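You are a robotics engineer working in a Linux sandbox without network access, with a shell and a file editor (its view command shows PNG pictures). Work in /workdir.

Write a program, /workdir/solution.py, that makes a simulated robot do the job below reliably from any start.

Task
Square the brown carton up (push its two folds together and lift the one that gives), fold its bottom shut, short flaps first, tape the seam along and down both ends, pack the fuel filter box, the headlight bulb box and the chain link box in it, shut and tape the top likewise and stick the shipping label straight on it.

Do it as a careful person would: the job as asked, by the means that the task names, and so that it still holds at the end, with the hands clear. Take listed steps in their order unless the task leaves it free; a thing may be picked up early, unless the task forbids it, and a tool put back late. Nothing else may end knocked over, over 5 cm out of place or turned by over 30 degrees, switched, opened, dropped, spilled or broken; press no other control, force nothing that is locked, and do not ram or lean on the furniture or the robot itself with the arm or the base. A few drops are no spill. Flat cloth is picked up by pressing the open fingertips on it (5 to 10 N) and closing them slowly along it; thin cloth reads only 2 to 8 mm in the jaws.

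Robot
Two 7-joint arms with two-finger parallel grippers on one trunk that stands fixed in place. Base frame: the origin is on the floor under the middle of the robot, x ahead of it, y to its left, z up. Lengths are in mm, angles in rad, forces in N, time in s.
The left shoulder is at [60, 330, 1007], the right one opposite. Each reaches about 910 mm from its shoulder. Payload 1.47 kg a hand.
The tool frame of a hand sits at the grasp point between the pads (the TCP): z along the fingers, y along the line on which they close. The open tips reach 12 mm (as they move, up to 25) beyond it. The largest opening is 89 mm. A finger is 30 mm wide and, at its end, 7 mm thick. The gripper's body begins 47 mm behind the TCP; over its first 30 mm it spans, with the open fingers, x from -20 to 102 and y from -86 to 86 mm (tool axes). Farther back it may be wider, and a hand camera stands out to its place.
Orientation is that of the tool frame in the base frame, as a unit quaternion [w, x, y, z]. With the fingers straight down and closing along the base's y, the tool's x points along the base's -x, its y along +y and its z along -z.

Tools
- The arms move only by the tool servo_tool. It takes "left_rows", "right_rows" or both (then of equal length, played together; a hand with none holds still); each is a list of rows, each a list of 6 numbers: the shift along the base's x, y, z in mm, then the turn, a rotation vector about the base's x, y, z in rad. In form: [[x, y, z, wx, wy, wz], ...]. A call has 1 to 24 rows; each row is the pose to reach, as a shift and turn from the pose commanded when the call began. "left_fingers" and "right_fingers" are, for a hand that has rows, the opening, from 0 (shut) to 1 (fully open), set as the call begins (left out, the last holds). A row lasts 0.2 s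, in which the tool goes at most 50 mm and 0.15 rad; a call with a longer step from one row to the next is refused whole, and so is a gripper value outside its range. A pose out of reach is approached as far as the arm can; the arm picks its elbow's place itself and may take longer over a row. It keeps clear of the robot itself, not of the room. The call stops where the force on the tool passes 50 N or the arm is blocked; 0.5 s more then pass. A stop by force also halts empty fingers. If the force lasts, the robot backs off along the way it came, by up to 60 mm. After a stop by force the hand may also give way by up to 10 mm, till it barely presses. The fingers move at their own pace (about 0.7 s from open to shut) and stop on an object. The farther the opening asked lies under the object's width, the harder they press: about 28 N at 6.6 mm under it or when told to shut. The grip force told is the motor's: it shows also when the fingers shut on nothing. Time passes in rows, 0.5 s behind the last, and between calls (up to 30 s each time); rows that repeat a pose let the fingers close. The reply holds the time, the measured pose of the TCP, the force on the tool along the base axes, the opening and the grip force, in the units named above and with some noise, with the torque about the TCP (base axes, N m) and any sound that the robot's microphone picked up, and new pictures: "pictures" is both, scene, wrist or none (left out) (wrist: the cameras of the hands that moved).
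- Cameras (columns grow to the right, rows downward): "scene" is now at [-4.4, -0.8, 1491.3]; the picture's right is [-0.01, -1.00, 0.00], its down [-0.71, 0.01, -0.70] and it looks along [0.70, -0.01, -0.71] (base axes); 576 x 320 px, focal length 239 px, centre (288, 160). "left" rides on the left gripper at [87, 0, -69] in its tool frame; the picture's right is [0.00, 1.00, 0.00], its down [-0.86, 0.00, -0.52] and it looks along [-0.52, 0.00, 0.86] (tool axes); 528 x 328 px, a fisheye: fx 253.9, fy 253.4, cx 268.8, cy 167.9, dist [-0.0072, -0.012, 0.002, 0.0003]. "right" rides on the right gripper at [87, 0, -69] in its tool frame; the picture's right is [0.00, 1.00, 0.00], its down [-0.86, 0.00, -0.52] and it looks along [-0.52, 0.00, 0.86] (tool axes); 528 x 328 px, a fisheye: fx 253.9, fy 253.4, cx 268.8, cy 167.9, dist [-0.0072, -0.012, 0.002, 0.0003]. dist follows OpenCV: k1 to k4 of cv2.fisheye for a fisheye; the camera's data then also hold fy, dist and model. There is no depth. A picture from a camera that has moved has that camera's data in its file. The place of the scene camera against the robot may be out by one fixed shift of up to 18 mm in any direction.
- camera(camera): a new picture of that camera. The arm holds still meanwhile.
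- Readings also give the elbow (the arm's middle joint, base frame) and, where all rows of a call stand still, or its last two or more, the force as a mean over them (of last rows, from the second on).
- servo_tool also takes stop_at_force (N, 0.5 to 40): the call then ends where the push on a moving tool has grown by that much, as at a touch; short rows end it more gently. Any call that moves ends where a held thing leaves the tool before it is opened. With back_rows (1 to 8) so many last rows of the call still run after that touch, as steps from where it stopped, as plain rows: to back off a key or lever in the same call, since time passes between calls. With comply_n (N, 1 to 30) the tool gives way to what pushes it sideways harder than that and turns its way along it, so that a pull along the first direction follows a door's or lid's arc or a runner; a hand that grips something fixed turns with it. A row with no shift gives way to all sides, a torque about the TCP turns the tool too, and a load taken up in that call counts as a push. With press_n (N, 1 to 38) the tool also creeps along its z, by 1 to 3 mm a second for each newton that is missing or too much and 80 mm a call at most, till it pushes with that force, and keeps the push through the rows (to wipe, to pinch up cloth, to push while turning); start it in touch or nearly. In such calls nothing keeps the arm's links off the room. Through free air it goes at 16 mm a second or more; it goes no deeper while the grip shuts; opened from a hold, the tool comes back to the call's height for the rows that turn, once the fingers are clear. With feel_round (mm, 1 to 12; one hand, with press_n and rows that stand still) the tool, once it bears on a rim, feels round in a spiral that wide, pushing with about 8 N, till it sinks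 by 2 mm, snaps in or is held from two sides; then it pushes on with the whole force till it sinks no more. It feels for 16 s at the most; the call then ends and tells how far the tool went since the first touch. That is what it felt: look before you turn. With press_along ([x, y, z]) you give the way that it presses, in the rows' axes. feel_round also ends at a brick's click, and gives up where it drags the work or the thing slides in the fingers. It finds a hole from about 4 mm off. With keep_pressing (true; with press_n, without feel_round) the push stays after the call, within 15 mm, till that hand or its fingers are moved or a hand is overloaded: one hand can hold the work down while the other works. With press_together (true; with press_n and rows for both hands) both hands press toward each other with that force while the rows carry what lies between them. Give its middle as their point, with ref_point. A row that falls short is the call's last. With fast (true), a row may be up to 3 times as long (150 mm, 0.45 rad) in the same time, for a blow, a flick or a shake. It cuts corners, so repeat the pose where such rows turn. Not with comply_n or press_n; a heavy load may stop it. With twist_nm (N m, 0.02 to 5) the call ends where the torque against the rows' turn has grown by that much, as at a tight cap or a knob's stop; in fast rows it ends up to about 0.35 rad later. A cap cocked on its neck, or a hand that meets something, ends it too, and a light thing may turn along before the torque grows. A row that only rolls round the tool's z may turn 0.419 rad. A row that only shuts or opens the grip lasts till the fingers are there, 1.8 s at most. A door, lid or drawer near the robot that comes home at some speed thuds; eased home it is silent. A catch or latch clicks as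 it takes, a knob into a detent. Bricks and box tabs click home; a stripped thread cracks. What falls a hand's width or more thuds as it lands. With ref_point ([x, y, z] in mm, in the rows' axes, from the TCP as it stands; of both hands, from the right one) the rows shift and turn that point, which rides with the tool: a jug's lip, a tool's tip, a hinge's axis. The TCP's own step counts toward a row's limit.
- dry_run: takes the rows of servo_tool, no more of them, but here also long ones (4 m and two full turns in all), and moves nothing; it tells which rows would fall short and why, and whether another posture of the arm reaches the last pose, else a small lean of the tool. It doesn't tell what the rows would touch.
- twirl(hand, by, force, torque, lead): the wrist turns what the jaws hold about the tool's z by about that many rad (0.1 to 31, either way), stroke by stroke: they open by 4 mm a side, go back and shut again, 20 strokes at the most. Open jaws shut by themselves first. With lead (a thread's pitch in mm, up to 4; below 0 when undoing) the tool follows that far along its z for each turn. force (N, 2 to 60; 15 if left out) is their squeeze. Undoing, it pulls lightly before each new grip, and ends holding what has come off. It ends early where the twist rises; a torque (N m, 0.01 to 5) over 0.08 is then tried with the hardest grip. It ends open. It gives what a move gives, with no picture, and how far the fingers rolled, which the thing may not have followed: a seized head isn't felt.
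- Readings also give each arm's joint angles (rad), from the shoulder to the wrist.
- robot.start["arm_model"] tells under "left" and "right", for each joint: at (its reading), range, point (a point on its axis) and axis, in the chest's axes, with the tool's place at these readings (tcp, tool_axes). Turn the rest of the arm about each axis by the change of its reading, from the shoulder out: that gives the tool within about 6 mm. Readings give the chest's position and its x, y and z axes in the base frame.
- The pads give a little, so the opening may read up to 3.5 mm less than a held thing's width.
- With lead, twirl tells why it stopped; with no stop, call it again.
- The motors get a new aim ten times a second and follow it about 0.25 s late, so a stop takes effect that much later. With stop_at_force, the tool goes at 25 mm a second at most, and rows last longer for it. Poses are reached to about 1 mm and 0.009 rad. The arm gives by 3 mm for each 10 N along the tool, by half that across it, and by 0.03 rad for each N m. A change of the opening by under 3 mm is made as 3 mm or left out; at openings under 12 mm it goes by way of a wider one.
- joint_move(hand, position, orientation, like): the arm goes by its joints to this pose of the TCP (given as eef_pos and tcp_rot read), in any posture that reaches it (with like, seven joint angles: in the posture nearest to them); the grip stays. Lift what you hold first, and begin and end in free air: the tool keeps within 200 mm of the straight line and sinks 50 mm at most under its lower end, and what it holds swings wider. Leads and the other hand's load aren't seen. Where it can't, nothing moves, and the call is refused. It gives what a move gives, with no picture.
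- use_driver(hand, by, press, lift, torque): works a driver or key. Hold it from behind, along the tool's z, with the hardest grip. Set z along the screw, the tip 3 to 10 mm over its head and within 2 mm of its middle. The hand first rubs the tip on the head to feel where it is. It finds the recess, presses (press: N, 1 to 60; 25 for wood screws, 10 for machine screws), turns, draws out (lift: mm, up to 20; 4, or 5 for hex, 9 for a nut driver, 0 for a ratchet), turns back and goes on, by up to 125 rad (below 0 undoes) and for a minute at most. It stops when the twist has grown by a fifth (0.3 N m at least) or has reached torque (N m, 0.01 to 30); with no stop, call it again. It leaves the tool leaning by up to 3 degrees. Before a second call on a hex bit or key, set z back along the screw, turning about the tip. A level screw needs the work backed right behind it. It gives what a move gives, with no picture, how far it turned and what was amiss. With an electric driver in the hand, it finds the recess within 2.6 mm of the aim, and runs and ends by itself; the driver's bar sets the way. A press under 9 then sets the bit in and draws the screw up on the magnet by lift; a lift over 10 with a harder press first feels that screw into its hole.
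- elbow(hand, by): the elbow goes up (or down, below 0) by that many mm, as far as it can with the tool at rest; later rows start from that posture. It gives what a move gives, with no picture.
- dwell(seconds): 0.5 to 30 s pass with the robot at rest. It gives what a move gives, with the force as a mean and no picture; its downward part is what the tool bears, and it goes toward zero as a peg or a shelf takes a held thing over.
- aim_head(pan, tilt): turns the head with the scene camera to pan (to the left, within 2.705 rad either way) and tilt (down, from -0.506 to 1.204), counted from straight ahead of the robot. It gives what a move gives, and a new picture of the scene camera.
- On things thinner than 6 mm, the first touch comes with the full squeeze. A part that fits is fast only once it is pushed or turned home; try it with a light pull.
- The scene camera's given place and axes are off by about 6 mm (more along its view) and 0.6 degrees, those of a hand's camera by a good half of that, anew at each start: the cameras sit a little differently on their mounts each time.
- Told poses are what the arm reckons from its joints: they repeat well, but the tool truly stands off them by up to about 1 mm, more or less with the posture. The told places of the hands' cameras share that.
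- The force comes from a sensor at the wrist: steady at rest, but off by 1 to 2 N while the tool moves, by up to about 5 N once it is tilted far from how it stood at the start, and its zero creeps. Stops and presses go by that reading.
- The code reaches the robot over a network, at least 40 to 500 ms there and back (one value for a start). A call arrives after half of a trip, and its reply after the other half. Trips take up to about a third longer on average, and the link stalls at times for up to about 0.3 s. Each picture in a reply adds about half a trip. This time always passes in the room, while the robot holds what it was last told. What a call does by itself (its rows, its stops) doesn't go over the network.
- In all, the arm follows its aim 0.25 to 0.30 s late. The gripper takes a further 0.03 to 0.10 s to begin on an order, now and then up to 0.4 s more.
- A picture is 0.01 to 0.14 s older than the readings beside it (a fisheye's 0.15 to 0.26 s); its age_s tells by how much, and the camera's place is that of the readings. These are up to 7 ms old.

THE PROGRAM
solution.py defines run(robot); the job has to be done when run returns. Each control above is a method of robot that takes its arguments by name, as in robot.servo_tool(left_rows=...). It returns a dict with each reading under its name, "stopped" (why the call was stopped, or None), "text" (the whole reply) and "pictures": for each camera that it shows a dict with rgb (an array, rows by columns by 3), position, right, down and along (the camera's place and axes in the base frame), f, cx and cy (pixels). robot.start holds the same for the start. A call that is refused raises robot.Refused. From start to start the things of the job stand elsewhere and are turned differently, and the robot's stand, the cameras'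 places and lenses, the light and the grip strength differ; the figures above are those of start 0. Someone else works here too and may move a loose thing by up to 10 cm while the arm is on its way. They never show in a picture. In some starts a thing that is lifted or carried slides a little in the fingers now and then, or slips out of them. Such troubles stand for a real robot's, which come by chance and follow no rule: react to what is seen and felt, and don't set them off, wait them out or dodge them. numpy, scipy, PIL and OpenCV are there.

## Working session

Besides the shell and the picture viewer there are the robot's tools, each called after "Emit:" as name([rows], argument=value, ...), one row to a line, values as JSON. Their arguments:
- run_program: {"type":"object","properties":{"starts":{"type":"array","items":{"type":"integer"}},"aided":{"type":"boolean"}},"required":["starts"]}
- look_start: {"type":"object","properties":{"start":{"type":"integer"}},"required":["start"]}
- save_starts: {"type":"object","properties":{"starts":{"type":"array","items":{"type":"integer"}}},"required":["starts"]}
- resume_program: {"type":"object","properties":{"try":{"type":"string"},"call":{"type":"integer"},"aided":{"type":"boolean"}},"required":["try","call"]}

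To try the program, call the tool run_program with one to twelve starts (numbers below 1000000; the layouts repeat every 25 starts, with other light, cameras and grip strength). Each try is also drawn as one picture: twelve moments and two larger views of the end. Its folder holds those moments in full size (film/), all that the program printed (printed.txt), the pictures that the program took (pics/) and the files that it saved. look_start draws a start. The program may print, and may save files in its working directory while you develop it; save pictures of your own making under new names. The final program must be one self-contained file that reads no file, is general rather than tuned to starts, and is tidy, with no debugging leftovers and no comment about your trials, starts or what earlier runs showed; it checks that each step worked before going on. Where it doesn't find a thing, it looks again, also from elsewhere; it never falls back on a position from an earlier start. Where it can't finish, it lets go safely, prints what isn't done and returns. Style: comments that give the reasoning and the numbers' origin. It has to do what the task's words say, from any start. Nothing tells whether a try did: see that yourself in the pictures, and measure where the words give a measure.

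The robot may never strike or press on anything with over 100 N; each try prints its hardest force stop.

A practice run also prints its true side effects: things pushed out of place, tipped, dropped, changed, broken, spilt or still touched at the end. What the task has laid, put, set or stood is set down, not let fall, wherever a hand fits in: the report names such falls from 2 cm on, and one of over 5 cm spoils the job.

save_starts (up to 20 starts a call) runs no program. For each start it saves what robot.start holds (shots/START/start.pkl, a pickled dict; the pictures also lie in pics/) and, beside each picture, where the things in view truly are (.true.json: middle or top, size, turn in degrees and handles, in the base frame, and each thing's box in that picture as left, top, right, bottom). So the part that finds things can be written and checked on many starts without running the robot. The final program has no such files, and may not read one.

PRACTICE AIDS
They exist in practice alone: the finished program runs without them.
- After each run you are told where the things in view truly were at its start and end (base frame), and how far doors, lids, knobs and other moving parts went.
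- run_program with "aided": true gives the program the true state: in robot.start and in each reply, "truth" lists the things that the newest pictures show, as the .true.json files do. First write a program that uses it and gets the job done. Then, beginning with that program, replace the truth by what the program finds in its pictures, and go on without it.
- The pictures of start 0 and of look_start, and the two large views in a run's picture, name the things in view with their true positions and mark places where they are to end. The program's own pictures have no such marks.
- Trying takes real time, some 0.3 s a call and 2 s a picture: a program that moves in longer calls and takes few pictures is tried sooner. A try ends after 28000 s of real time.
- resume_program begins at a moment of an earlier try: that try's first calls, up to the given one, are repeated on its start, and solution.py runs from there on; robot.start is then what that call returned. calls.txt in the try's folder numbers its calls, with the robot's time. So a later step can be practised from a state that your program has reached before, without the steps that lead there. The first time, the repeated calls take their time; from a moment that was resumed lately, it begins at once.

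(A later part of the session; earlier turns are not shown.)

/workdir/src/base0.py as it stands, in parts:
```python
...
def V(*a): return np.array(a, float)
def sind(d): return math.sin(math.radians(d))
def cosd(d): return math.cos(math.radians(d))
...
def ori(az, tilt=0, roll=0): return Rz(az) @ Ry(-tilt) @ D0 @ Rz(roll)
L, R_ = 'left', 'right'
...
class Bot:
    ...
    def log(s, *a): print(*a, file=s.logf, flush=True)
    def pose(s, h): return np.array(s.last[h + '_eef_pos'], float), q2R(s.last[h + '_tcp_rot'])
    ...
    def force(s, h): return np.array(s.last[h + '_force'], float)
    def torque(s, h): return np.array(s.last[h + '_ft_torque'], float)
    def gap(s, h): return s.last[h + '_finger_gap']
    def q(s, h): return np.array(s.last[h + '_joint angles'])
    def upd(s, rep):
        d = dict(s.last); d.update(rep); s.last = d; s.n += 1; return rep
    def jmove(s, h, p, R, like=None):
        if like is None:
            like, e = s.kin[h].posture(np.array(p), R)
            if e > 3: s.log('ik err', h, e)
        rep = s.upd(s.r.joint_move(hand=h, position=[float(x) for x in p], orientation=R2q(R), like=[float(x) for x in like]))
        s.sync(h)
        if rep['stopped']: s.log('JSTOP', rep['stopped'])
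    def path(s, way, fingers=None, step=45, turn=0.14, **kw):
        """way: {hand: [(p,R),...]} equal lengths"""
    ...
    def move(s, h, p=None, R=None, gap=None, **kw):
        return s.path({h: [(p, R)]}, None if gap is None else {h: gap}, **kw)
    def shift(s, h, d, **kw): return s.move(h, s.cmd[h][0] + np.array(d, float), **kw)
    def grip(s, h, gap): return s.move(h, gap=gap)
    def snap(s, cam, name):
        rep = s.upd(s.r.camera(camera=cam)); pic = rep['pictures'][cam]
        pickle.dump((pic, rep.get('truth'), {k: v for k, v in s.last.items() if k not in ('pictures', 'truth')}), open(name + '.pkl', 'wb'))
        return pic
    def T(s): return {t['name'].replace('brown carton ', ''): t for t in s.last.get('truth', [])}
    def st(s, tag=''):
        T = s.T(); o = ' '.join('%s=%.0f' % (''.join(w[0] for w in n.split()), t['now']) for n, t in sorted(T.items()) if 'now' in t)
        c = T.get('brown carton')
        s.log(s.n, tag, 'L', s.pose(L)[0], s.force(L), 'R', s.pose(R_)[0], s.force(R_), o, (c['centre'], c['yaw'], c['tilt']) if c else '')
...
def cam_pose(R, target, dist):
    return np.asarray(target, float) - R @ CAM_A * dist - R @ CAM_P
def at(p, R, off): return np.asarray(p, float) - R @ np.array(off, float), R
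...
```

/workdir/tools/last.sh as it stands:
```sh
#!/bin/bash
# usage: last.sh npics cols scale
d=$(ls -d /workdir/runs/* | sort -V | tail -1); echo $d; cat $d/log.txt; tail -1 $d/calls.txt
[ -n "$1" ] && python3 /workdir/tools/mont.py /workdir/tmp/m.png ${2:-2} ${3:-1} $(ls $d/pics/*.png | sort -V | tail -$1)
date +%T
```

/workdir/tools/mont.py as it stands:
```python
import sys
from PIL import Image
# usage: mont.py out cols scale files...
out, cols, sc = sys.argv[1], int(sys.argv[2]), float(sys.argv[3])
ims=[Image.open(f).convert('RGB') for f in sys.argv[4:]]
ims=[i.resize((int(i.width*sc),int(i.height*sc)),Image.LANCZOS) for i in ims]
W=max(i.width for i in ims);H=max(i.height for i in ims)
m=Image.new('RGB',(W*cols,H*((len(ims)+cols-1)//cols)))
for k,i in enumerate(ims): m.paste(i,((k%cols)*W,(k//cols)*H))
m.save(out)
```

```bash
cd /workdir; tools/last.sh 4 2 1.2
```

```text
/workdir/runs/007_start2
5 press L [ 480.   100.2 1050. ] [ 0.  -0.2  0. ] R [ 549.9 -260.3  825.3] [0.1 0.3 1.1] bbf=0 btf=0 bw=178 fbf=0 ftf=0 lbf=0 ltf=0 lw=2 ([550.0, -185.0, 802.0], -90.0, 0)
6 press L [ 479.9  100.2 1050. ] [-0.1  0.1  0.1] R [ 550.  -260.3  825.1] [-1.   0.1  3.7] bbf=0 btf=0 bw=178 fbf=0 ftf=0 lbf=0 ltf=0 lw=2 ([550.0, -185.0, 802.0], -90.0, 0)
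7 drag L [ 480.   100.2 1050. ] [ 0.2  0.  -0.2] R [ 481.1 -259.9  825.1] [2.2 0.4 3.8] bbf=0 btf=0 bw=178 fbf=0 ftf=0 lbf=0 ltf=0 lw=2 ([491.0, -185.0, 802.0], -91.0, 0)
8 up L [ 480.   100.1 1050. ] [ 0.  -0.2  0. ] R [ 480.1 -260.1  903. ] [0. 0. 0.] bbf=0 btf=0 bw=178 fbf=0 ftf=0 lbf=0 ltf=0 lw=2 ([491.0, -185.0, 802.0], -91.0, 0)
13 down L [490.7 -55.7 826.5] [-0.2 -0.2 -0.1] R [ 491.9 -468.   828.9] [ 0.  -0.3  0.3] bbf=0 btf=0 bw=178 fbf=0 ftf=0 lbf=0 ltf=0 lw=2 ([491.0, -185.0, 802.0], -91.0, 0)
[ 0.5  0.4  0.1  2.   1.   0.5 -0.2] [-0.2  0.3 -0.3  2.1  0.5  1.  -0.8]
14 touch L [491.1 -55.  827. ] [-0.4  1.9  1.3] R [ 490.9 -439.6  829.3] [ 0.1 -3.2  0.3] bbf=0 btf=0 bw=178 fbf=0 ftf=0 lbf=0 ltf=0 lw=2 ([489.0, -173.0, 802.0], -91.0, 0)
15 push L [491.  -54.7 827. ] [-0.5  2.8  1.7] R [ 491.1 -438.9  829.1] [ 0.1 -5.   0.9] bbf=0 btf=0 bw=178 fbf=0 ftf=0 lbf=0 ltf=0 lw=2 ([489.0, -173.0, 802.0], -91.0, 0)
17 a5 L [491.  -54.3 827.2] [-0.4  3.1  1.4] R [ 490.8 -438.4  835.3] [-0.1 -4.  -0.3] bbf=0 btf=0 bw=178 fbf=0 ftf=0 lbf=0 ltf=0 lw=2 ([489.0, -172.0, 803.0], -91.0, 1)
18 a10 L [491.1 -53.9 827.3] [-0.5  4.   1.8] R [ 490.5 -437.6  846.9] [ 0.2 -5.4 -0.1] bbf=0 btf=0 bw=178 fbf=0 ftf=0 lbf=0 ltf=0 lw=2 ([489.0, -172.0, 807.0], -91.0, 3)
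19 a20 L [491.6 -52.1 827.2] [-1.4  6.9  2.9] R [ 491.5 -432.8  871.1] [ 0.3 -8.   0.4] bbf=0 btf=0 bw=178 fbf=0 ftf=0 lbf=0 ltf=0 lw=2 ([490.0, -169.0, 814.0], -91.0, 7)
20 right short by 9 [-0.1  0.1 -0.3  2.2  0.4  1.1 -0.6]
20 a30 L [492.9 -49.4 827.2] [-1.4 10.8  3.3] R [ 491.4 -425.5  893.8] [  0.6 -13.7   2.1] bbf=0 btf=0 bw=178 fbf=0 ftf=0 lbf=0 ltf=0 lw=2 ([490.0, -165.0, 820.0], -91.0, 10)
22 a45 L [494.7 -47.7 830.9] [-1.8 13.9  8.5] R [ 492.  -393.3  921.7] [ -0.9 -13.6   7.9] bbf=0 btf=0 bw=140 fbf=0 ftf=0 lbf=0 ltf=0 lw=40 ([491.0, -163.0, 802.0], -91.0, 0)
23 right short by 10 [-0.  -0.  -0.2  2.2  0.4  1.1 -0.4]
23 a60 L [494.8 -45.6 832. ] [-3.4 17.4 10.8] R [ 492.8 -363.7  948.2] [ -3.9 -16.2  18.1] bbf=0 btf=0 bw=124 fbf=0 ftf=0 lbf=0 ltf=0 lw=56 ([491.0, -163.0, 802.0], -91.0, 0)
24 STOP row 5 (right hand): the force on the tool passed its limit at 50 N (the reading
24 a75 L [495.6 -42.1 832.2] [-1.2  2.5  2.8] R [ 494.9 -329.8  962.5] [ 0.1 -2.5  1.2] bbf=0 btf=0 bw=108 fbf=0 ftf=0 lbf=0 ltf=0 lw=72 ([492.0, -164.0, 802.0], -91.0, 0)
25 right short by 18 [ 0.  -0.1 -0.1  2.2  0.4  1.1 -0.3]
25 a90 L [496.3 -36.8 831.9] [-3.5 10.2  3.9] R [ 495.6 -289.1  968.4] [-3.5 -3.8 28.4] bbf=0 btf=0 bw=91 fbf=0 ftf=0 lbf=0 ltf=0 lw=89 ([493.0, -165.0, 802.0], -91.0, 0)
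27 back L [496.6 -41.2 832.2] [0.3 3.  1.7] R [ 495.3 -320.7  964.6] [-0.8 -6.4 21.3] bbf=0 btf=0 bw=103 fbf=0 ftf=0 lbf=0 ltf=0 lw=77 rbf=-0 ([493.0, -165.0, 802.0], -91.0, 0)
28 right short by 14 [-0.  -0.1 -0.2  2.2  0.4  1.1 -0.4]
28 back L [495.9 -42.8 832. ] [0.5 1.8 2.1] R [ 493.2 -348.8  954.9] [ 1.5 -4.6  7.2] bbf=0 btf=0 bw=115 fbf=0 ftf=0 lbf=0 ltf=0 lw=65 rbf=-0 ([492.0, -164.0, 802.0], -91.0, 0)
29 back L [495.6 -43.  831.6] [-0.2 -0.3  0.2] R [ 491.4 -406.6  949.7] [ 0.2 -0.2  0.4] bbf=0 btf=0 bw=148 fbf=0 ftf=0 lbf=0 ltf=0 lw=32 rbf=-0 ([492.0, -164.0, 802.0], -91.0, 0)
31 wait L [495.6 -43.  831.6] [-0.2  0.1 -0.1] R [ 491.3 -406.5  949.6] [0.1 0.1 0.3] bbf=0 btf=0 bw=148 fbf=0 ftf=0 lbf=0 ltf=0 lw=32 rbf=-0 ([492.0, -164.0, 802.0], -91.0, 0)
31 59.4 s dwell
00:04:51
```

View /workdir/tmp/m.png

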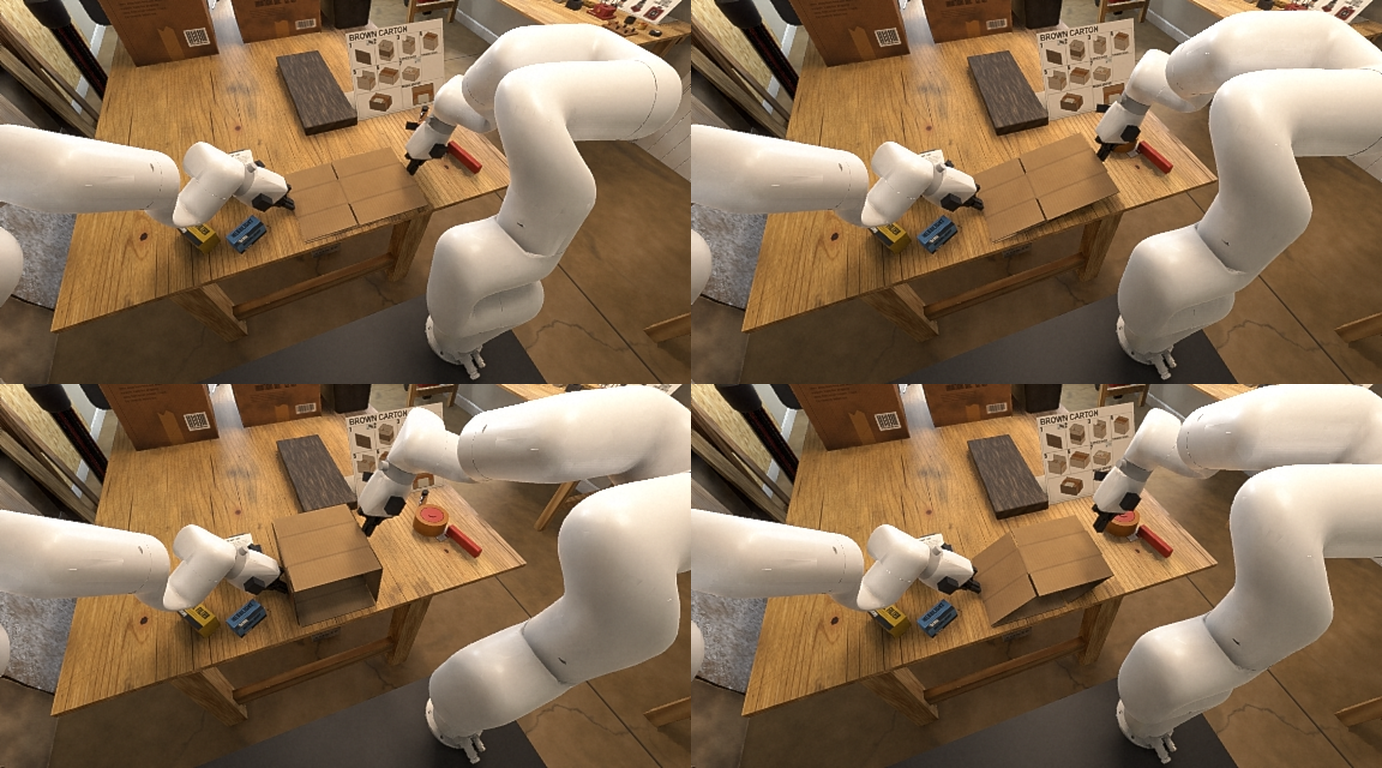

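```bash
cd /workdir
cat > src/e5.py <<'E'
def run(robot):
    b = Bot(robot)
    b.jmove(R_, V(560, -500, 1050), ori(0, 20))
    b.jmove(L, V(450, 200, 1100), ori(-60, 60))
    b.upd(robot.aim_head(pan=-0.35, tilt=0.8))
    R = ori(0, 31)
    b.move(R_, cam_pose(R, V(560, -576, 858), 260), R); b.snap(R_, 'g1')
    b.move(R_, cam_pose(R, V(690, -570, 858), 160), R); b.snap(R_, 'g2')
    b.log(b.T()['red tape gun'])
    d = V(cosd(10), sind(10), 0); h = V(470, -609, 829) + 35 * d
    R = ori(10, 0)
    b.move(R_, h + V(0, 0, 120), R, gap=70)
    b.move(R_, h + V(0, 0, 2), R, step=20); b.st('at')
    b.grip(R_, 0); b.log(b.gap(R_), b.last['right_gripper_force']); b.snap(R_, 'g3')
    b.shift(R_, [0, 0, 100], step=10); b.upd(robot.dwell(seconds=1)); b.log(b.force(R_), b.last['right_ft_torque'], b.T()['red tape gun'])
    b.move(R_, V(520, -400, 1150), ori(0, 90, 150), step=25, turn=0.1); b.log(b.q(R_))
    b.snap('scene', 's1'); b.log(b.force(R_), b.last['right_ft_torque'], b.T().get('red tape gun'))
    b.snap(R_, 'g4')
E
cat src/base0.py src/e5.py > solution.py
```

```text
(no output)
```

Emit:
run_program(starts=[2], aided=true)

```text
start 2: the program ran to its end; ended at 33 s after 17 calls; force stops 0; side effects: lot gun is still touched; picture: runs/008_start2/film.png
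truly, at the start (base frame, mm): brown carton middle [550.0, -185.0, 802.0], turned -90.0 degrees; fuel filter box middle [477.0, 179.0, 822.0], turned -147.0 degrees; brown carton inside top [508.0, -185.0, 878.0], turned -90.0 degrees; headlight bulb box middle [433.0, 63.0, 820.0], turned -59.0 degrees; chain link box middle [627.0, 164.0, 814.0], turned -51.0 degrees; shipping label middle [622.0, 40.0, 875.0], turned -90.0 degrees; brown carton left bottom flap middle [468.0, -155.0, 808.0], turned to 0.0 degrees (shut 90.0, open 0.0); brown carton front bottom flap middle [464.0, -185.0, 802.0], turned to 0.0 degrees (shut 90.0, open 0.0); brown carton back bottom flap middle [464.0, -335.0, 811.0], turned to 0.0 degrees (shut 90.0, open 0.0); brown carton left wall middle [550.0, -155.0, 808.0], turned to 2.0 degrees (shut 90.0, open 0.0); brown carton back wall middle [550.0, -335.0, 811.0], turned to 178.0 degrees (shut 90.0, open 0.0); brown carton left top flap middle [632.0, -155.0, 808.0], turned to 0.0 degrees (shut 90.0, open 0.0); label stand middle [640.0, 40.0, 837.0], turned -90.0 degrees; brown carton front top flap middle [636.0, -185.0, 802.0], turned to 0.0 degrees (shut 90.0, open 0.0); brown carton back top flap middle [636.0, -335.0, 811.0], turned to 0.0 degrees (shut 90.0, open 0.0)
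truly, at the end (base frame, mm): brown carton middle [550.0, -185.0, 802.0], turned -90.0 degrees; fuel filter box middle [477.0, 179.0, 822.0], turned -147.0 degrees; brown carton inside top [508.0, -185.0, 878.0], turned -90.0 degrees; headlight bulb box middle [433.0, 63.0, 820.0], turned -59.0 degrees; chain link box middle [627.0, 164.0, 814.0], turned -51.0 degrees; shipping label middle [622.0, 40.0, 875.0], turned -90.0 degrees; red tape gun middle [521.0, -446.0, 1106.0], turned -90.0 degrees; brown carton back wall middle [550.0, -335.0, 811.0], turned to 178.0 degrees (shut 90.0, open 0.0); brown carton back bottom flap middle [464.0, -335.0, 811.0], turned to 0.0 degrees (shut 90.0, open 0.0); brown carton back top flap middle [636.0, -335.0, 811.0], turned to 0.0 degrees (shut 90.0, open 0.0); label stand middle [640.0, 40.0, 837.0], turned -90.0 degrees; brown carton front bottom flap middle [464.0, -185.0, 802.0], turned to 0.0 degrees (shut 90.0, open 0.0); brown carton left wall middle [550.0, -155.0, 808.0], turned to 2.0 degrees (shut 90.0, open 0.0); brown carton left bottom flap middle [468.0, -155.0, 808.0], turned to 0.0 degrees (shut 90.0, open 0.0); brown carton left top flap middle [632.0, -155.0, 808.0], turned to 0.0 degrees (shut 90.0, open 0.0)
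truly, parts that move: brown carton left bottom flap turns from 90 (shut) to 0 (open) degrees: 0 at the start, 0 to 0 on the way, 0 at the end; brown carton front bottom flap turns from 90 (shut) to 0 (open) degrees: 0 at the start, 0 to 0 on the way, 0 at the end; brown carton back bottom flap turns from 90 (shut) to 0 (open) degrees: 0 at the start, 0 to 0 on the way, 0 at the end; brown carton left wall turns from 90 (shut) to 0 (open) degrees: 2 at the start, 2 to 2 on the way, 2 at the end; brown carton back wall turns from 90 (shut) to 0 (open) degrees: 178 at the start, 178 to 178 on the way, 178 at the end; brown carton left top flap turns from 90 (shut) to 0 (open) degrees: 0 at the start, 0 to 0 on the way, 0 at the end; brown carton front top flap turns from 90 (shut) to 0 (open) degrees: 0 at the start, 0 to 0 on the way, 0 at the end; brown carton back top flap turns from 90 (shut) to 0 (open) degrees: 0 at the start, 0 to 0 on the way, 0 at the end
```

```bash
cd /workdir; tools/last.sh 5 3 1.1
```

```text
/workdir/runs/008_start2
{'name': 'red tape gun', 'centre': [559.0, -576.0, 829.0], 'size': [307.0, 125.0, 58.0], 'yaw': 10.0, 'tilt': 0, 'foot_top_z': [800.0, 858.0], 'handles': [[470.0, -609.0, 829.0]]}
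9 at L [ 450.   200.2 1099.8] [-0.3 -0.4  0.2] R [ 504.7 -602.   830.8] [-0.1  0.2 -0.2] bbf=0 btf=0 bw=178 fbf=0 ftf=0 rtf=-0 rw=2 ([550.0, -185.0, 802.0], -90.0, 0)
22.1 27.5
[ 0.1  0.1 -4.3] [-0.14, 0.34, 0.0] {'name': 'red tape gun', 'centre': [559.0, -577.0, 929.0], 'size': [307.0, 125.0, 58.0], 'yaw': 10.0, 'tilt': 0, 'foot_top_z': [900.0, 958.0], 'handles': [[470.0, -609.0, 929.0]]}
[-0.3 -0.6  0.1  2.6  2.6  0.5  0.1]
[-2.2 -0.5 -2.6] [0.27, 0.28, 0.07] {'name': 'red tape gun', 'centre': [521.0, -446.0, 1106.0], 'size': [307.0, 125.0, 58.0], 'yaw': -90.0, 'tilt': 90, 'foot_top_z': [941.0, 1270.0], 'handles': [[521.0, -385.0, 1178.0]]}
17 32.7 s camera
00:07:28
```

View /workdir/tmp/m.png

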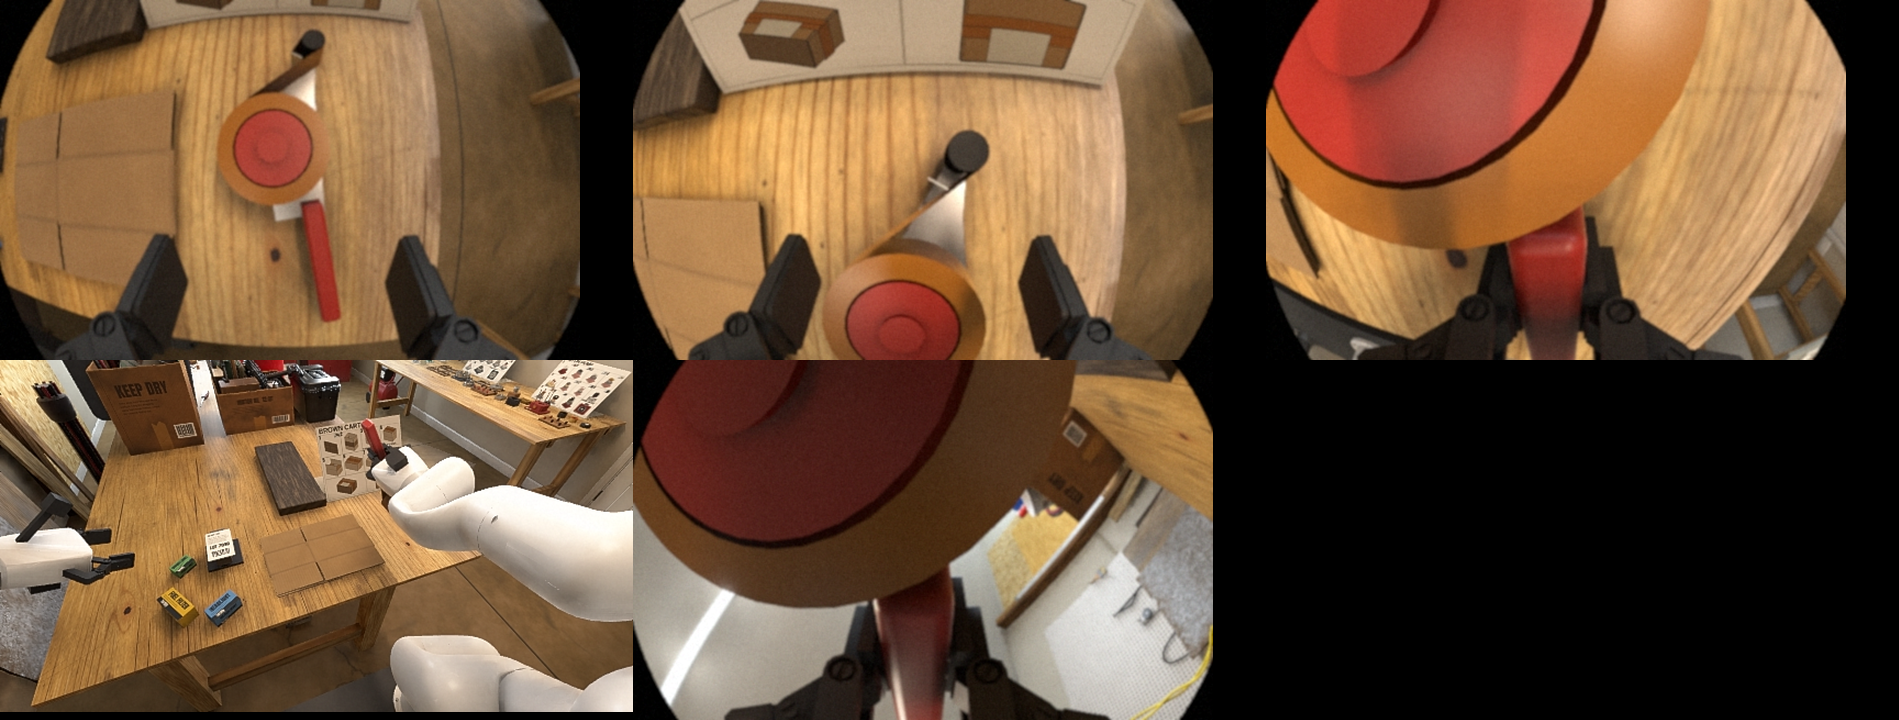

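```bash
cd /workdir; cat > tools/vis.py <<'E'
import pickle, numpy as np, cv2, glob, sys
from PIL import Image
sys.path.insert(0,'/workdir/src')
from base0 import *
def lastrun(): return sorted(glob.glob('/workdir/runs/*'))[-1]
def ld(n, run=None): return pickle.load(open(f'{run or lastrun()}/{n}.pkl','rb'))
def proj(pic,P):
    d=np.asarray(P,float)-pic['position']; x=d@pic['right'];y=d@pic['down'];z=d@pic['along']
    if 'dist' not in pic: return np.stack([pic['cx']+pic['f']*x/z,pic['cy']+pic['f']*y/z],-1)
    r=np.hypot(x,y)+1e-9;t=np.arctan2(r,z);k=pic['dist'];td=t*(1+k[0]*t**2+k[1]*t**4+k[2]*t**6+k[3]*t**8)
    return np.stack([pic['cx']+pic['f']*td*x/r,pic['cy']+pic['fy']*td*y/r],-1)
def ortho(pic,o,u,v,ur,vr,s,grid=0):
    """image: columns along u, rows along -v"""
    a=np.arange(ur[0],ur[1],1/s);b=np.arange(vr[1],vr[0],-1/s)
    P=np.asarray(o,float)+a[None,:,None]*np.asarray(u,float)+b[:,None,None]*np.asarray(v,float)
    m=proj(pic,P).astype(np.float32)
    im=cv2.remap(pic['rgb'],m[...,0]-.5,m[...,1]-.5,cv2.INTER_CUBIC)
    if grid:
        for x in range(int(np.ceil(ur[0]/grid))*grid,ur[1],grid):
            cv2.putText(im,str(x),(int((x-ur[0])*s)-8,12),0,0.4,(0,255,255))
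            for y in range(int(np.ceil(vr[0]/grid))*grid,vr[1],grid): cv2.circle(im,(int((x-ur[0])*s),int((vr[1]-y)*s)),1,(0,255,255),-1)
        for y in range(int(np.ceil(vr[0]/grid))*grid,vr[1],grid): cv2.putText(im,str(y),(2,int((vr[1]-y)*s)+4),0,0.4,(0,255,255))
    return im
def save(im,n='m'): Image.fromarray(im).save(f'/workdir/tmp/{n}.png')
E
cd tools; python3 - <<'E'
from vis import *
u=V(cosd(10),sind(10),0);v=V(-sind(10),cosd(10),0);o=V(470,-609,855)
a=ortho(ld('g1')[0],o,u,v,(-80,260),(-40,130),2.5,20)
b=ortho(ld('g2')[0],o,u,v,(160,260),(-40,45),5,10)
save(np.hstack([a,b]))
E
```

```text
(no output)
```

View /workdir/tmp/m.png

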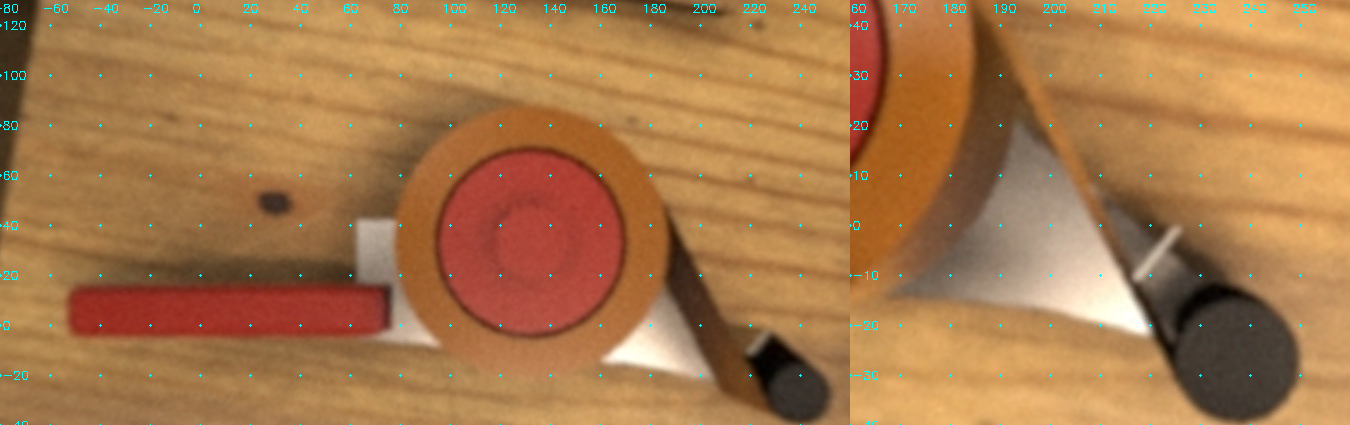

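```bash
cd /workdir
cat >> src/base0.py <<'E'
UP = V(0, 0, 1)
ROLLER = V(202.5, 26.5, 1)
def gun_pose(p, t, alpha):
    x = -(cosd(alpha) * t + sind(alpha) * UP); z = np.cross(t, UP)
    return at(p, np.column_stack([x, np.cross(z, x), z]), ROLLER)
E
cat > src/e6.py <<'E'
def run(robot):
    b = Bot(robot)
    def g(tag):
        T = b.T().get('red tape gun'); p, R = b.pose(R_)
        b.log(b.n, tag, 'roller', p + R @ ROLLER, 'F', b.force(R_) - F0, 'Mx %.2f' % b.torque(R_)[0], b.gap(R_), T and R.T @ (V(*T['centre']) - p))
    t = V(0, 1, 0)
    b.move(R_, V(520, -500, 1100)); F0 = 0
    b.jmove(R_, *gun_pose(V(700, -380, 900), t, 90)); b.log(b.q(R_))
    R = ori(-100, 95)
    b.move(L, cam_pose(R, V(700, -250, 812), 420), R)
    b.snap(L, 'a')
    b.move(R_, *gun_pose(V(712, -380, 825), t, 90)); F0 = b.force(R_); g('above')
    b.shift(R_, [0, 0, -20], step=2, stop_at_force=3); g('touch')
    b.shift(R_, [0, 0, -2]); g('press')
    for i in range(5):
        b.shift(R_, [0, 25, 0], step=8); g('roll')
    b.snap(L, 'b')
    p, R = b.cmd[R_]; c = p + R @ ROLLER
    b.move(R_, *gun_pose(c + V(0, 20, 30), t, 90), step=8); g('lift')
    b.snap(L, 'b2')
    c = c + V(0, 40, 0)
    b.move(R_, *gun_pose(c, t, 90), step=8); g('down')
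    for a in (110, 130, 136, 140, 144, 148, 152):
        rep = b.move(R_, *gun_pose(c, t, a), step=8); g('a%d' % a)
        b.log([l for l in rep['text'].split('\n') if 'sound' in l or 'hear' in l])
    b.snap(L, 'c')
    b.shift(R_, [0, 0, 40], step=8); g('up')
    b.shift(R_, [0, 0, 40], step=8); g('up')
    b.snap(L, 'd'); b.snap('scene', 'e')
E
cat src/base0.py src/e6.py > solution.py
```

```text
(no output)
```

Emit:
resume_program(try="008_start2", call=13, aided=true)

```text
start 2: the program ran to its end; ended at 71 s after 28 calls; force stops 0; side effects: lot gun is still touched; picture: runs/009_start2/film.png
truly, at the start (base frame, mm): brown carton middle [550.0, -185.0, 802.0], turned -90.0 degrees; fuel filter box middle [477.0, 179.0, 822.0], turned -147.0 degrees; brown carton inside top [508.0, -185.0, 878.0], turned -90.0 degrees; headlight bulb box middle [433.0, 63.0, 820.0], turned -59.0 degrees; chain link box middle [627.0, 164.0, 814.0], turned -51.0 degrees; shipping label middle [622.0, 40.0, 875.0], turned -90.0 degrees; brown carton left bottom flap middle [468.0, -155.0, 808.0], turned to 0.0 degrees (shut 90.0, open 0.0); brown carton front bottom flap middle [464.0, -185.0, 802.0], turned to 0.0 degrees (shut 90.0, open 0.0); brown carton back bottom flap middle [464.0, -335.0, 811.0], turned to 0.0 degrees (shut 90.0, open 0.0); brown carton left wall middle [550.0, -155.0, 808.0], turned to 2.0 degrees (shut 90.0, open 0.0); brown carton back wall middle [550.0, -335.0, 811.0], turned to 178.0 degrees (shut 90.0, open 0.0); brown carton left top flap middle [632.0, -155.0, 808.0], turned to 0.0 degrees (shut 90.0, open 0.0); label stand middle [640.0, 40.0, 837.0], turned -90.0 degrees; brown carton front top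 flap middle [636.0, -185.0, 802.0], turned to 0.0 degrees (shut 90.0, open 0.0); brown carton back top flap middle [636.0, -335.0, 811.0], turned to 0.0 degrees (shut 90.0, open 0.0)
truly, at the end (base frame, mm): brown carton middle [550.0, -185.0, 802.0], turned -90.0 degrees; fuel filter box middle [477.0, 179.0, 822.0], turned -147.0 degrees; brown carton inside top [508.0, -185.0, 878.0], turned -90.0 degrees; headlight bulb box middle [433.0, 63.0, 820.0], turned -59.0 degrees; chain link box middle [627.0, 164.0, 814.0], turned -51.0 degrees; shipping label middle [622.0, 40.0, 875.0], turned -90.0 degrees; red tape gun middle [706.0, -368.0, 896.0], turned 90.0 degrees; label stand middle [640.0, 40.0, 837.0], turned -90.0 degrees; brown carton back top flap middle [636.0, -335.0, 811.0], turned to 0.0 degrees (shut 90.0, open 0.0); brown carton back wall middle [550.0, -335.0, 811.0], turned to 178.0 degrees (shut 90.0, open 0.0); carton leaflet middle [869.0, -560.0, 924.0], turned -90.0 degrees; brown carton left top flap middle [632.0, -155.0, 808.0], turned to 0.0 degrees (shut 90.0, open 0.0); brown carton front top flap middle [636.0, -185.0, 802.0], turned to 0.0 degrees (shut 90.0, open 0.0); brown carton back bottom flap middle [464.0, -335.0, 811.0], turned to 0.0 degrees (shut 90.0, open 0.0); brown carton left wall middle [550.0, -155.0, 808.0], turned to 2.0 degrees (shut 90.0, open 0.0); oily plank middle [1010.0, -280.0, 820.0], turned -1.0 degrees
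truly, parts that move: brown carton left bottom flap turns from 90 (shut) to 0 (open) degrees: 0 at the start, 0 to 0 on the way, 0 at the end; brown carton front bottom flap turns from 90 (shut) to 0 (open) degrees: 0 at the start, 0 to 0 on the way, 0 at the end; brown carton back bottom flap turns from 90 (shut) to 0 (open) degrees: 0 at the start, 0 to 0 on the way, 0 at the end; brown carton left wall turns from 90 (shut) to 0 (open) degrees: 2 at the start, 2 to 2 on the way, 2 at the end; brown carton back wall turns from 90 (shut) to 0 (open) degrees: 178 at the start, 178 to 178 on the way, 178 at the end; brown carton left top flap turns from 90 (shut) to 0 (open) degrees: 0 at the start, 0 to 0 on the way, 0 at the end; brown carton front top flap turns from 90 (shut) to 0 (open) degrees: 0 at the start, 0 to 0 on the way, 0 at the end; brown carton back top flap turns from 90 (shut) to 0 (open) degrees: 0 at the start, 0 to 0 on the way, 0 at the end
```

```bash
cd /workdir; tools/last.sh 6 3 1.1
```

```text
/workdir/runs/009_start2
[-1.5  1.2  1.7  2.1 -2.9  0.6 -1.3]
3 left short by 16 [ 0.   1.5  0.1  0.4  1.5  1.7 -1.9]
5 above roller [ 709.8 -381.2  825.1] F [0. 0. 0.] Mx 0.09 22.1 [ 61.7 -16.7   1. ]
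6 touch roller [ 709.1 -380.4  812.8] F [-0.1  0.2  0.9] Mx 0.15 22.1 [ 62.3 -16.3   1.5]
7 press roller [ 709.5 -380.8  812.7] F [-0.4 -0.2  4.4] Mx 0.17 22.1 [ 62.2 -15.9   1.5]
8 roll roller [ 710.5 -356.1  812.6] F [-0.3 -0.4  6.9] Mx 0.15 22.1 [ 62.1 -16.6   1.7]
9 roll roller [ 710.6 -330.4  812.4] F [-0.2 -0.1  6.3] Mx 0.24 22.1 [ 61.7 -15.7   1.5]
10 right short by 8 [-1.3  2.1  1.7  2.2 -3.1  0.8 -2.1]
10 roll roller [ 707.5 -313.6  812.5] F [ 0.2 -0.1  1.9] Mx 0.10 22.1 [ 61.1 -15.3   1.2]
11 roll roller [ 706.5 -289.   813.4] F [-0.1  0.1  1.9] Mx 0.15 22.1 [ 62.1 -18.5   1.4]
12 roll roller [ 706.7 -262.6  813.6] F [-0.1 -0.3  5.6] Mx 0.19 22.1 [ 62.1 -18.1   1.5]
14 lift roller [ 707.4 -242.6  842. ] F [0.1 0.1 0. ] Mx 0.09 22.1 [ 62.5 -17.7   1.4]
16 down roller [ 708.1 -222.5  813.1] F [0.1 0.2 2.5] Mx 0.19 22.1 [ 62.4 -18.6   1.8]
17 right short by 15 [-0.4  0.2  0.5  2.2 -3.1  0.8  0.1]
17 a110 roller [ 706.5 -221.2  811.7] F [0.  0.  2.6] Mx 0.23 22.1 [ 62.6 -20.    1.6]
[]
18 a130 roller [ 707.8 -225.1  809.7] F [-0.4  0.2  0.1] Mx -0.15 22.1 [ 58.9 -17.3   2. ]
[]
19 a136 roller [ 708.9 -223.9  817.9] F [ 0.  -0.9  8.9] Mx 0.10 22.1 [ 59.3 -16.7   1.8]
[]
20 right short by 13 [ 1.2  1.3 -1.3  2.2 -3.   1.   2.1]
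20 a140 roller [ 710. -226.  827.] F [ 0.9 -3.1 19.7] Mx 0.45 22.1 [ 59.1 -16.3   1.6]
[]
21 a144 roller [ 710.3 -220.1  824.2] F [ 0.7 -2.5 27.4] Mx 1.14 26.7 [58.7 -7.1 -0.6]
[]
22 right short by 13 [ 1.1  1.3 -1.3  2.2 -3.   1.1  2.2]
22 a148 roller [ 711.1 -224.9  831.1] F [-0.7 -6.3 34.7] Mx 1.52 27.1 [59.2 -5.5 -0.8]
[]
23 a152 roller [ 707.8 -219.   811.2] F [ 0.7 -4.9 27.5] Mx 2.23 39.3 [60.4 13.  -0.1]
[]
25 right short by 22 [ 1.1  1.3 -1.3  2.2 -3.   1.1  2.2]
25 up roller [ 703.4 -215.5  827.5] F [0.  2.3 8.4] Mx 0.60 30.0 [59.5 -2.1  2.3]
26 up roller [ 702.1 -219.9  855.5] F [-0.2  0.   0. ] Mx -0.24 22.1 [ 54.8 -15.8   2.9]
41 70.8 s camera
00:11:42
```

View /workdir/tmp/m.png

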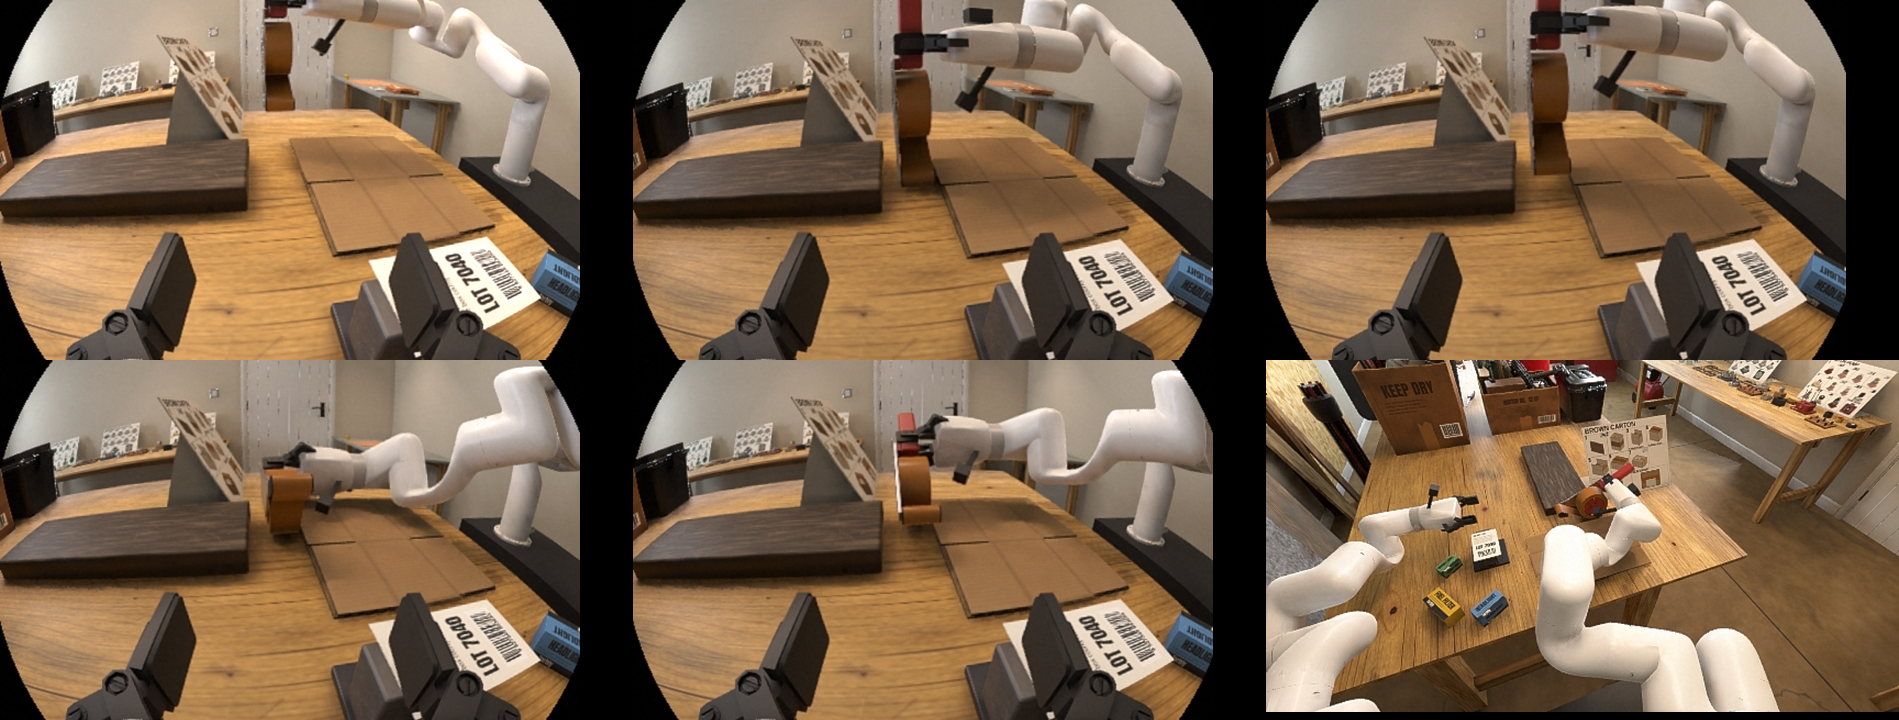

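```bash
cd /workdir; cat > src/e6.py <<'E'
def run(robot):
    b = Bot(robot)
    def g(tag):
        T = b.T().get('red tape gun'); p, R = b.pose(R_); F = b.force(R_) - F0; r = p + R @ ROLLER - c0
        b.log(b.n, tag, 'roller', V(r @ t, r @ s, r[2]), 'F', V(F @ t, F @ s, F[2]), 'M %.2f' % (b.torque(R_) @ s), b.gap(R_), T and R.T @ (V(*T['centre']) - p), [(k, v) for k, v in b.last.items() if 'sound' in k], b.q(R_))
    t = V(-sind(60), cosd(60), 0); s = np.cross(t, UP); c0 = V(650, -400, 812.5 + 12.5)
    b.move(R_, V(520, -500, 1100)); F0 = 0
    b.jmove(R_, *gun_pose(c0 + V(0, 0, 70), t, 80)); b.log(b.q(R_))
    R = ori(-90, 50)
    b.move(L, V(480, -200, 950), R, gap=60)
    b.move(L, V(480, -200, 850), R)
    b.shift(L, [0, 0, -30], step=3, stop_at_force=5); b.shift(L, [0, 0, -6]); b.log(b.force(L))
    b.snap(L, 'a')
    b.move(R_, *gun_pose(c0 + V(0, 0, 10), t, 80)); F0 = b.force(R_); g('above')
    b.shift(R_, [0, 0, -20], step=2, stop_at_force=3); g('touch')
    b.shift(R_, [0, 0, -2]); g('press')
    for i in range(4):
        b.shift(R_, 20 * t, step=8); g('roll')
    b.snap(L, 'b')
    p, R = b.cmd[R_]; c = p + R @ ROLLER
    b.move(R_, *gun_pose(c + 30 * t + V(0, 0, 15), t, 80), step=8); g('lift')
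    b.snap(L, 'b2')
    c = c + 50 * t
    b.move(R_, *gun_pose(c, t, 80), step=8); g('down')
    c = c + 10 * t
    b.move(R_, *gun_pose(c, t, 110), step=8); g('down')
    c = c + 50 * t + V(0, 0, 20)
    for a in (120, 130, 138):
        rep = b.move(R_, *gun_pose(c, t, a), step=8); g('a%d' % a)
    b.snap(L, 'c')
    c = c + 80 * t + V(0, 0, 40)
    for a in (140, 150, 156, 162):
        rep = b.move(R_, *gun_pose(c, t, a), step=8); g('a%d' % a)
    b.snap(L, 'd'); b.snap('scene', 'e')
    b.log(list(b.T()))
E
cat src/base0.py src/e6.py > solution.py
```

```text
(no output)
```

Emit:
resume_program(try="008_start2", call=13, aided=true)

```text
start 2: the program ran to its end; ended at 68 s after 29 calls; force stops 0; side effects: lot carton left is still touched; lot carton left bottom is still touched; lot gun is still touched; picture: runs/010_start2/film.png
truly, at the start (base frame, mm): brown carton middle [550.0, -185.0, 802.0], turned -90.0 degrees; fuel filter box middle [477.0, 179.0, 822.0], turned -147.0 degrees; brown carton inside top [508.0, -185.0, 878.0], turned -90.0 degrees; headlight bulb box middle [433.0, 63.0, 820.0], turned -59.0 degrees; chain link box middle [627.0, 164.0, 814.0], turned -51.0 degrees; shipping label middle [622.0, 40.0, 875.0], turned -90.0 degrees; brown carton left bottom flap middle [468.0, -155.0, 808.0], turned to 0.0 degrees (shut 90.0, open 0.0); brown carton front bottom flap middle [464.0, -185.0, 802.0], turned to 0.0 degrees (shut 90.0, open 0.0); brown carton back bottom flap middle [464.0, -335.0, 811.0], turned to 0.0 degrees (shut 90.0, open 0.0); brown carton left wall middle [550.0, -155.0, 808.0], turned to 2.0 degrees (shut 90.0, open 0.0); brown carton back wall middle [550.0, -335.0, 811.0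], turned to 178.0 degrees (shut 90.0, open 0.0); brown carton left top flap middle [632.0, -155.0, 808.0], turned to 0.0 degrees (shut 90.0, open 0.0); label stand middle [640.0, 40.0, 837.0], turned -90.0 degrees; brown carton front top flap middle [636.0, -185.0, 802.0], turned to 0.0 degrees (shut 90.0, open 0.0); brown carton back top flap middle [636.0, -335.0, 811.0], turned to 0.0 degrees (shut 90.0, open 0.0)
truly, at the end (base frame, mm): fuel filter box middle [477.0, 179.0, 822.0], turned -147.0 degrees; brown carton inside top [508.0, -186.0, 879.0], turned -90.0 degrees; headlight bulb box middle [433.0, 63.0, 820.0], turned -59.0 degrees; shipping label middle [622.0, 40.0, 875.0], turned -90.0 degrees; brown carton front bottom flap middle [464.0, -185.0, 802.0], turned to 0.0 degrees (shut 90.0, open 0.0); brown carton left bottom flap middle [468.0, -155.0, 808.0], turned to 0.4 degrees (shut 90.0, open 0.0); red tape gun middle [546.0, -344.0, 886.0], turned 149.0 degrees; brown carton left wall middle [550.0, -155.0, 809.0], turned to 2.0 degrees (shut 90.0, open 0.0); brown carton back wall middle [550.0, -335.0, 811.0], turned to 178.0 degrees (shut 90.0, open 0.0); brown carton back top flap middle [637.0, -335.0, 810.0], turned to 0.4 degrees (shut 90.0, open 0.0); brown carton back bottom flap middle [464.0, -335.0, 811.0], turned to 0.0 degrees (shut 90.0, open 0.0); brown carton front top flap middle [637.0, -185.0, 802.0], turned to 0.0 degrees (shut 90.0, open 0.0); brown carton left top flap middle [633.0, -155.0, 809.0], turned to 0.0 degrees (shut 90.0, open 0.0); label stand middle [640.0, 40.0, 837.0], turned -90.0 degrees; carton leaflet middle [869.0, -560.0, 924.0], turned -90.0 degrees; oily plank middle [1010.0, -280.0, 820.0],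 turned -1.0 degrees
truly, parts that move: brown carton left bottom flap turns from 90 (shut) to 0 (open) degrees: 0 at the start, 0 to 0.4 on the way, 0.4 at the end; brown carton front bottom flap turns from 90 (shut) to 0 (open) degrees: 0 at the start, -0.1 to 0 on the way, 0 at the end; brown carton back bottom flap turns from 90 (shut) to 0 (open) degrees: 0 at the start, 0 to 0 on the way, 0 at the end; brown carton left wall turns from 90 (shut) to 0 (open) degrees: 2 at the start, 2 to 2 on the way, 2 at the end; brown carton back wall turns from 90 (shut) to 0 (open) degrees: 178 at the start, 178 to 178 on the way, 178 at the end; brown carton left top flap turns from 90 (shut) to 0 (open) degrees: 0 at the start, 0 to 0 on the way, 0 at the end; brown carton front top flap turns from 90 (shut) to 0 (open) degrees: 0 at the start, 0 to 0 on the way, 0 at the end; brown carton back top flap turns from 90 (shut) to 0 (open) degrees: 0 at the start, 0 to 0.5 on the way, 0.4 at the end
```

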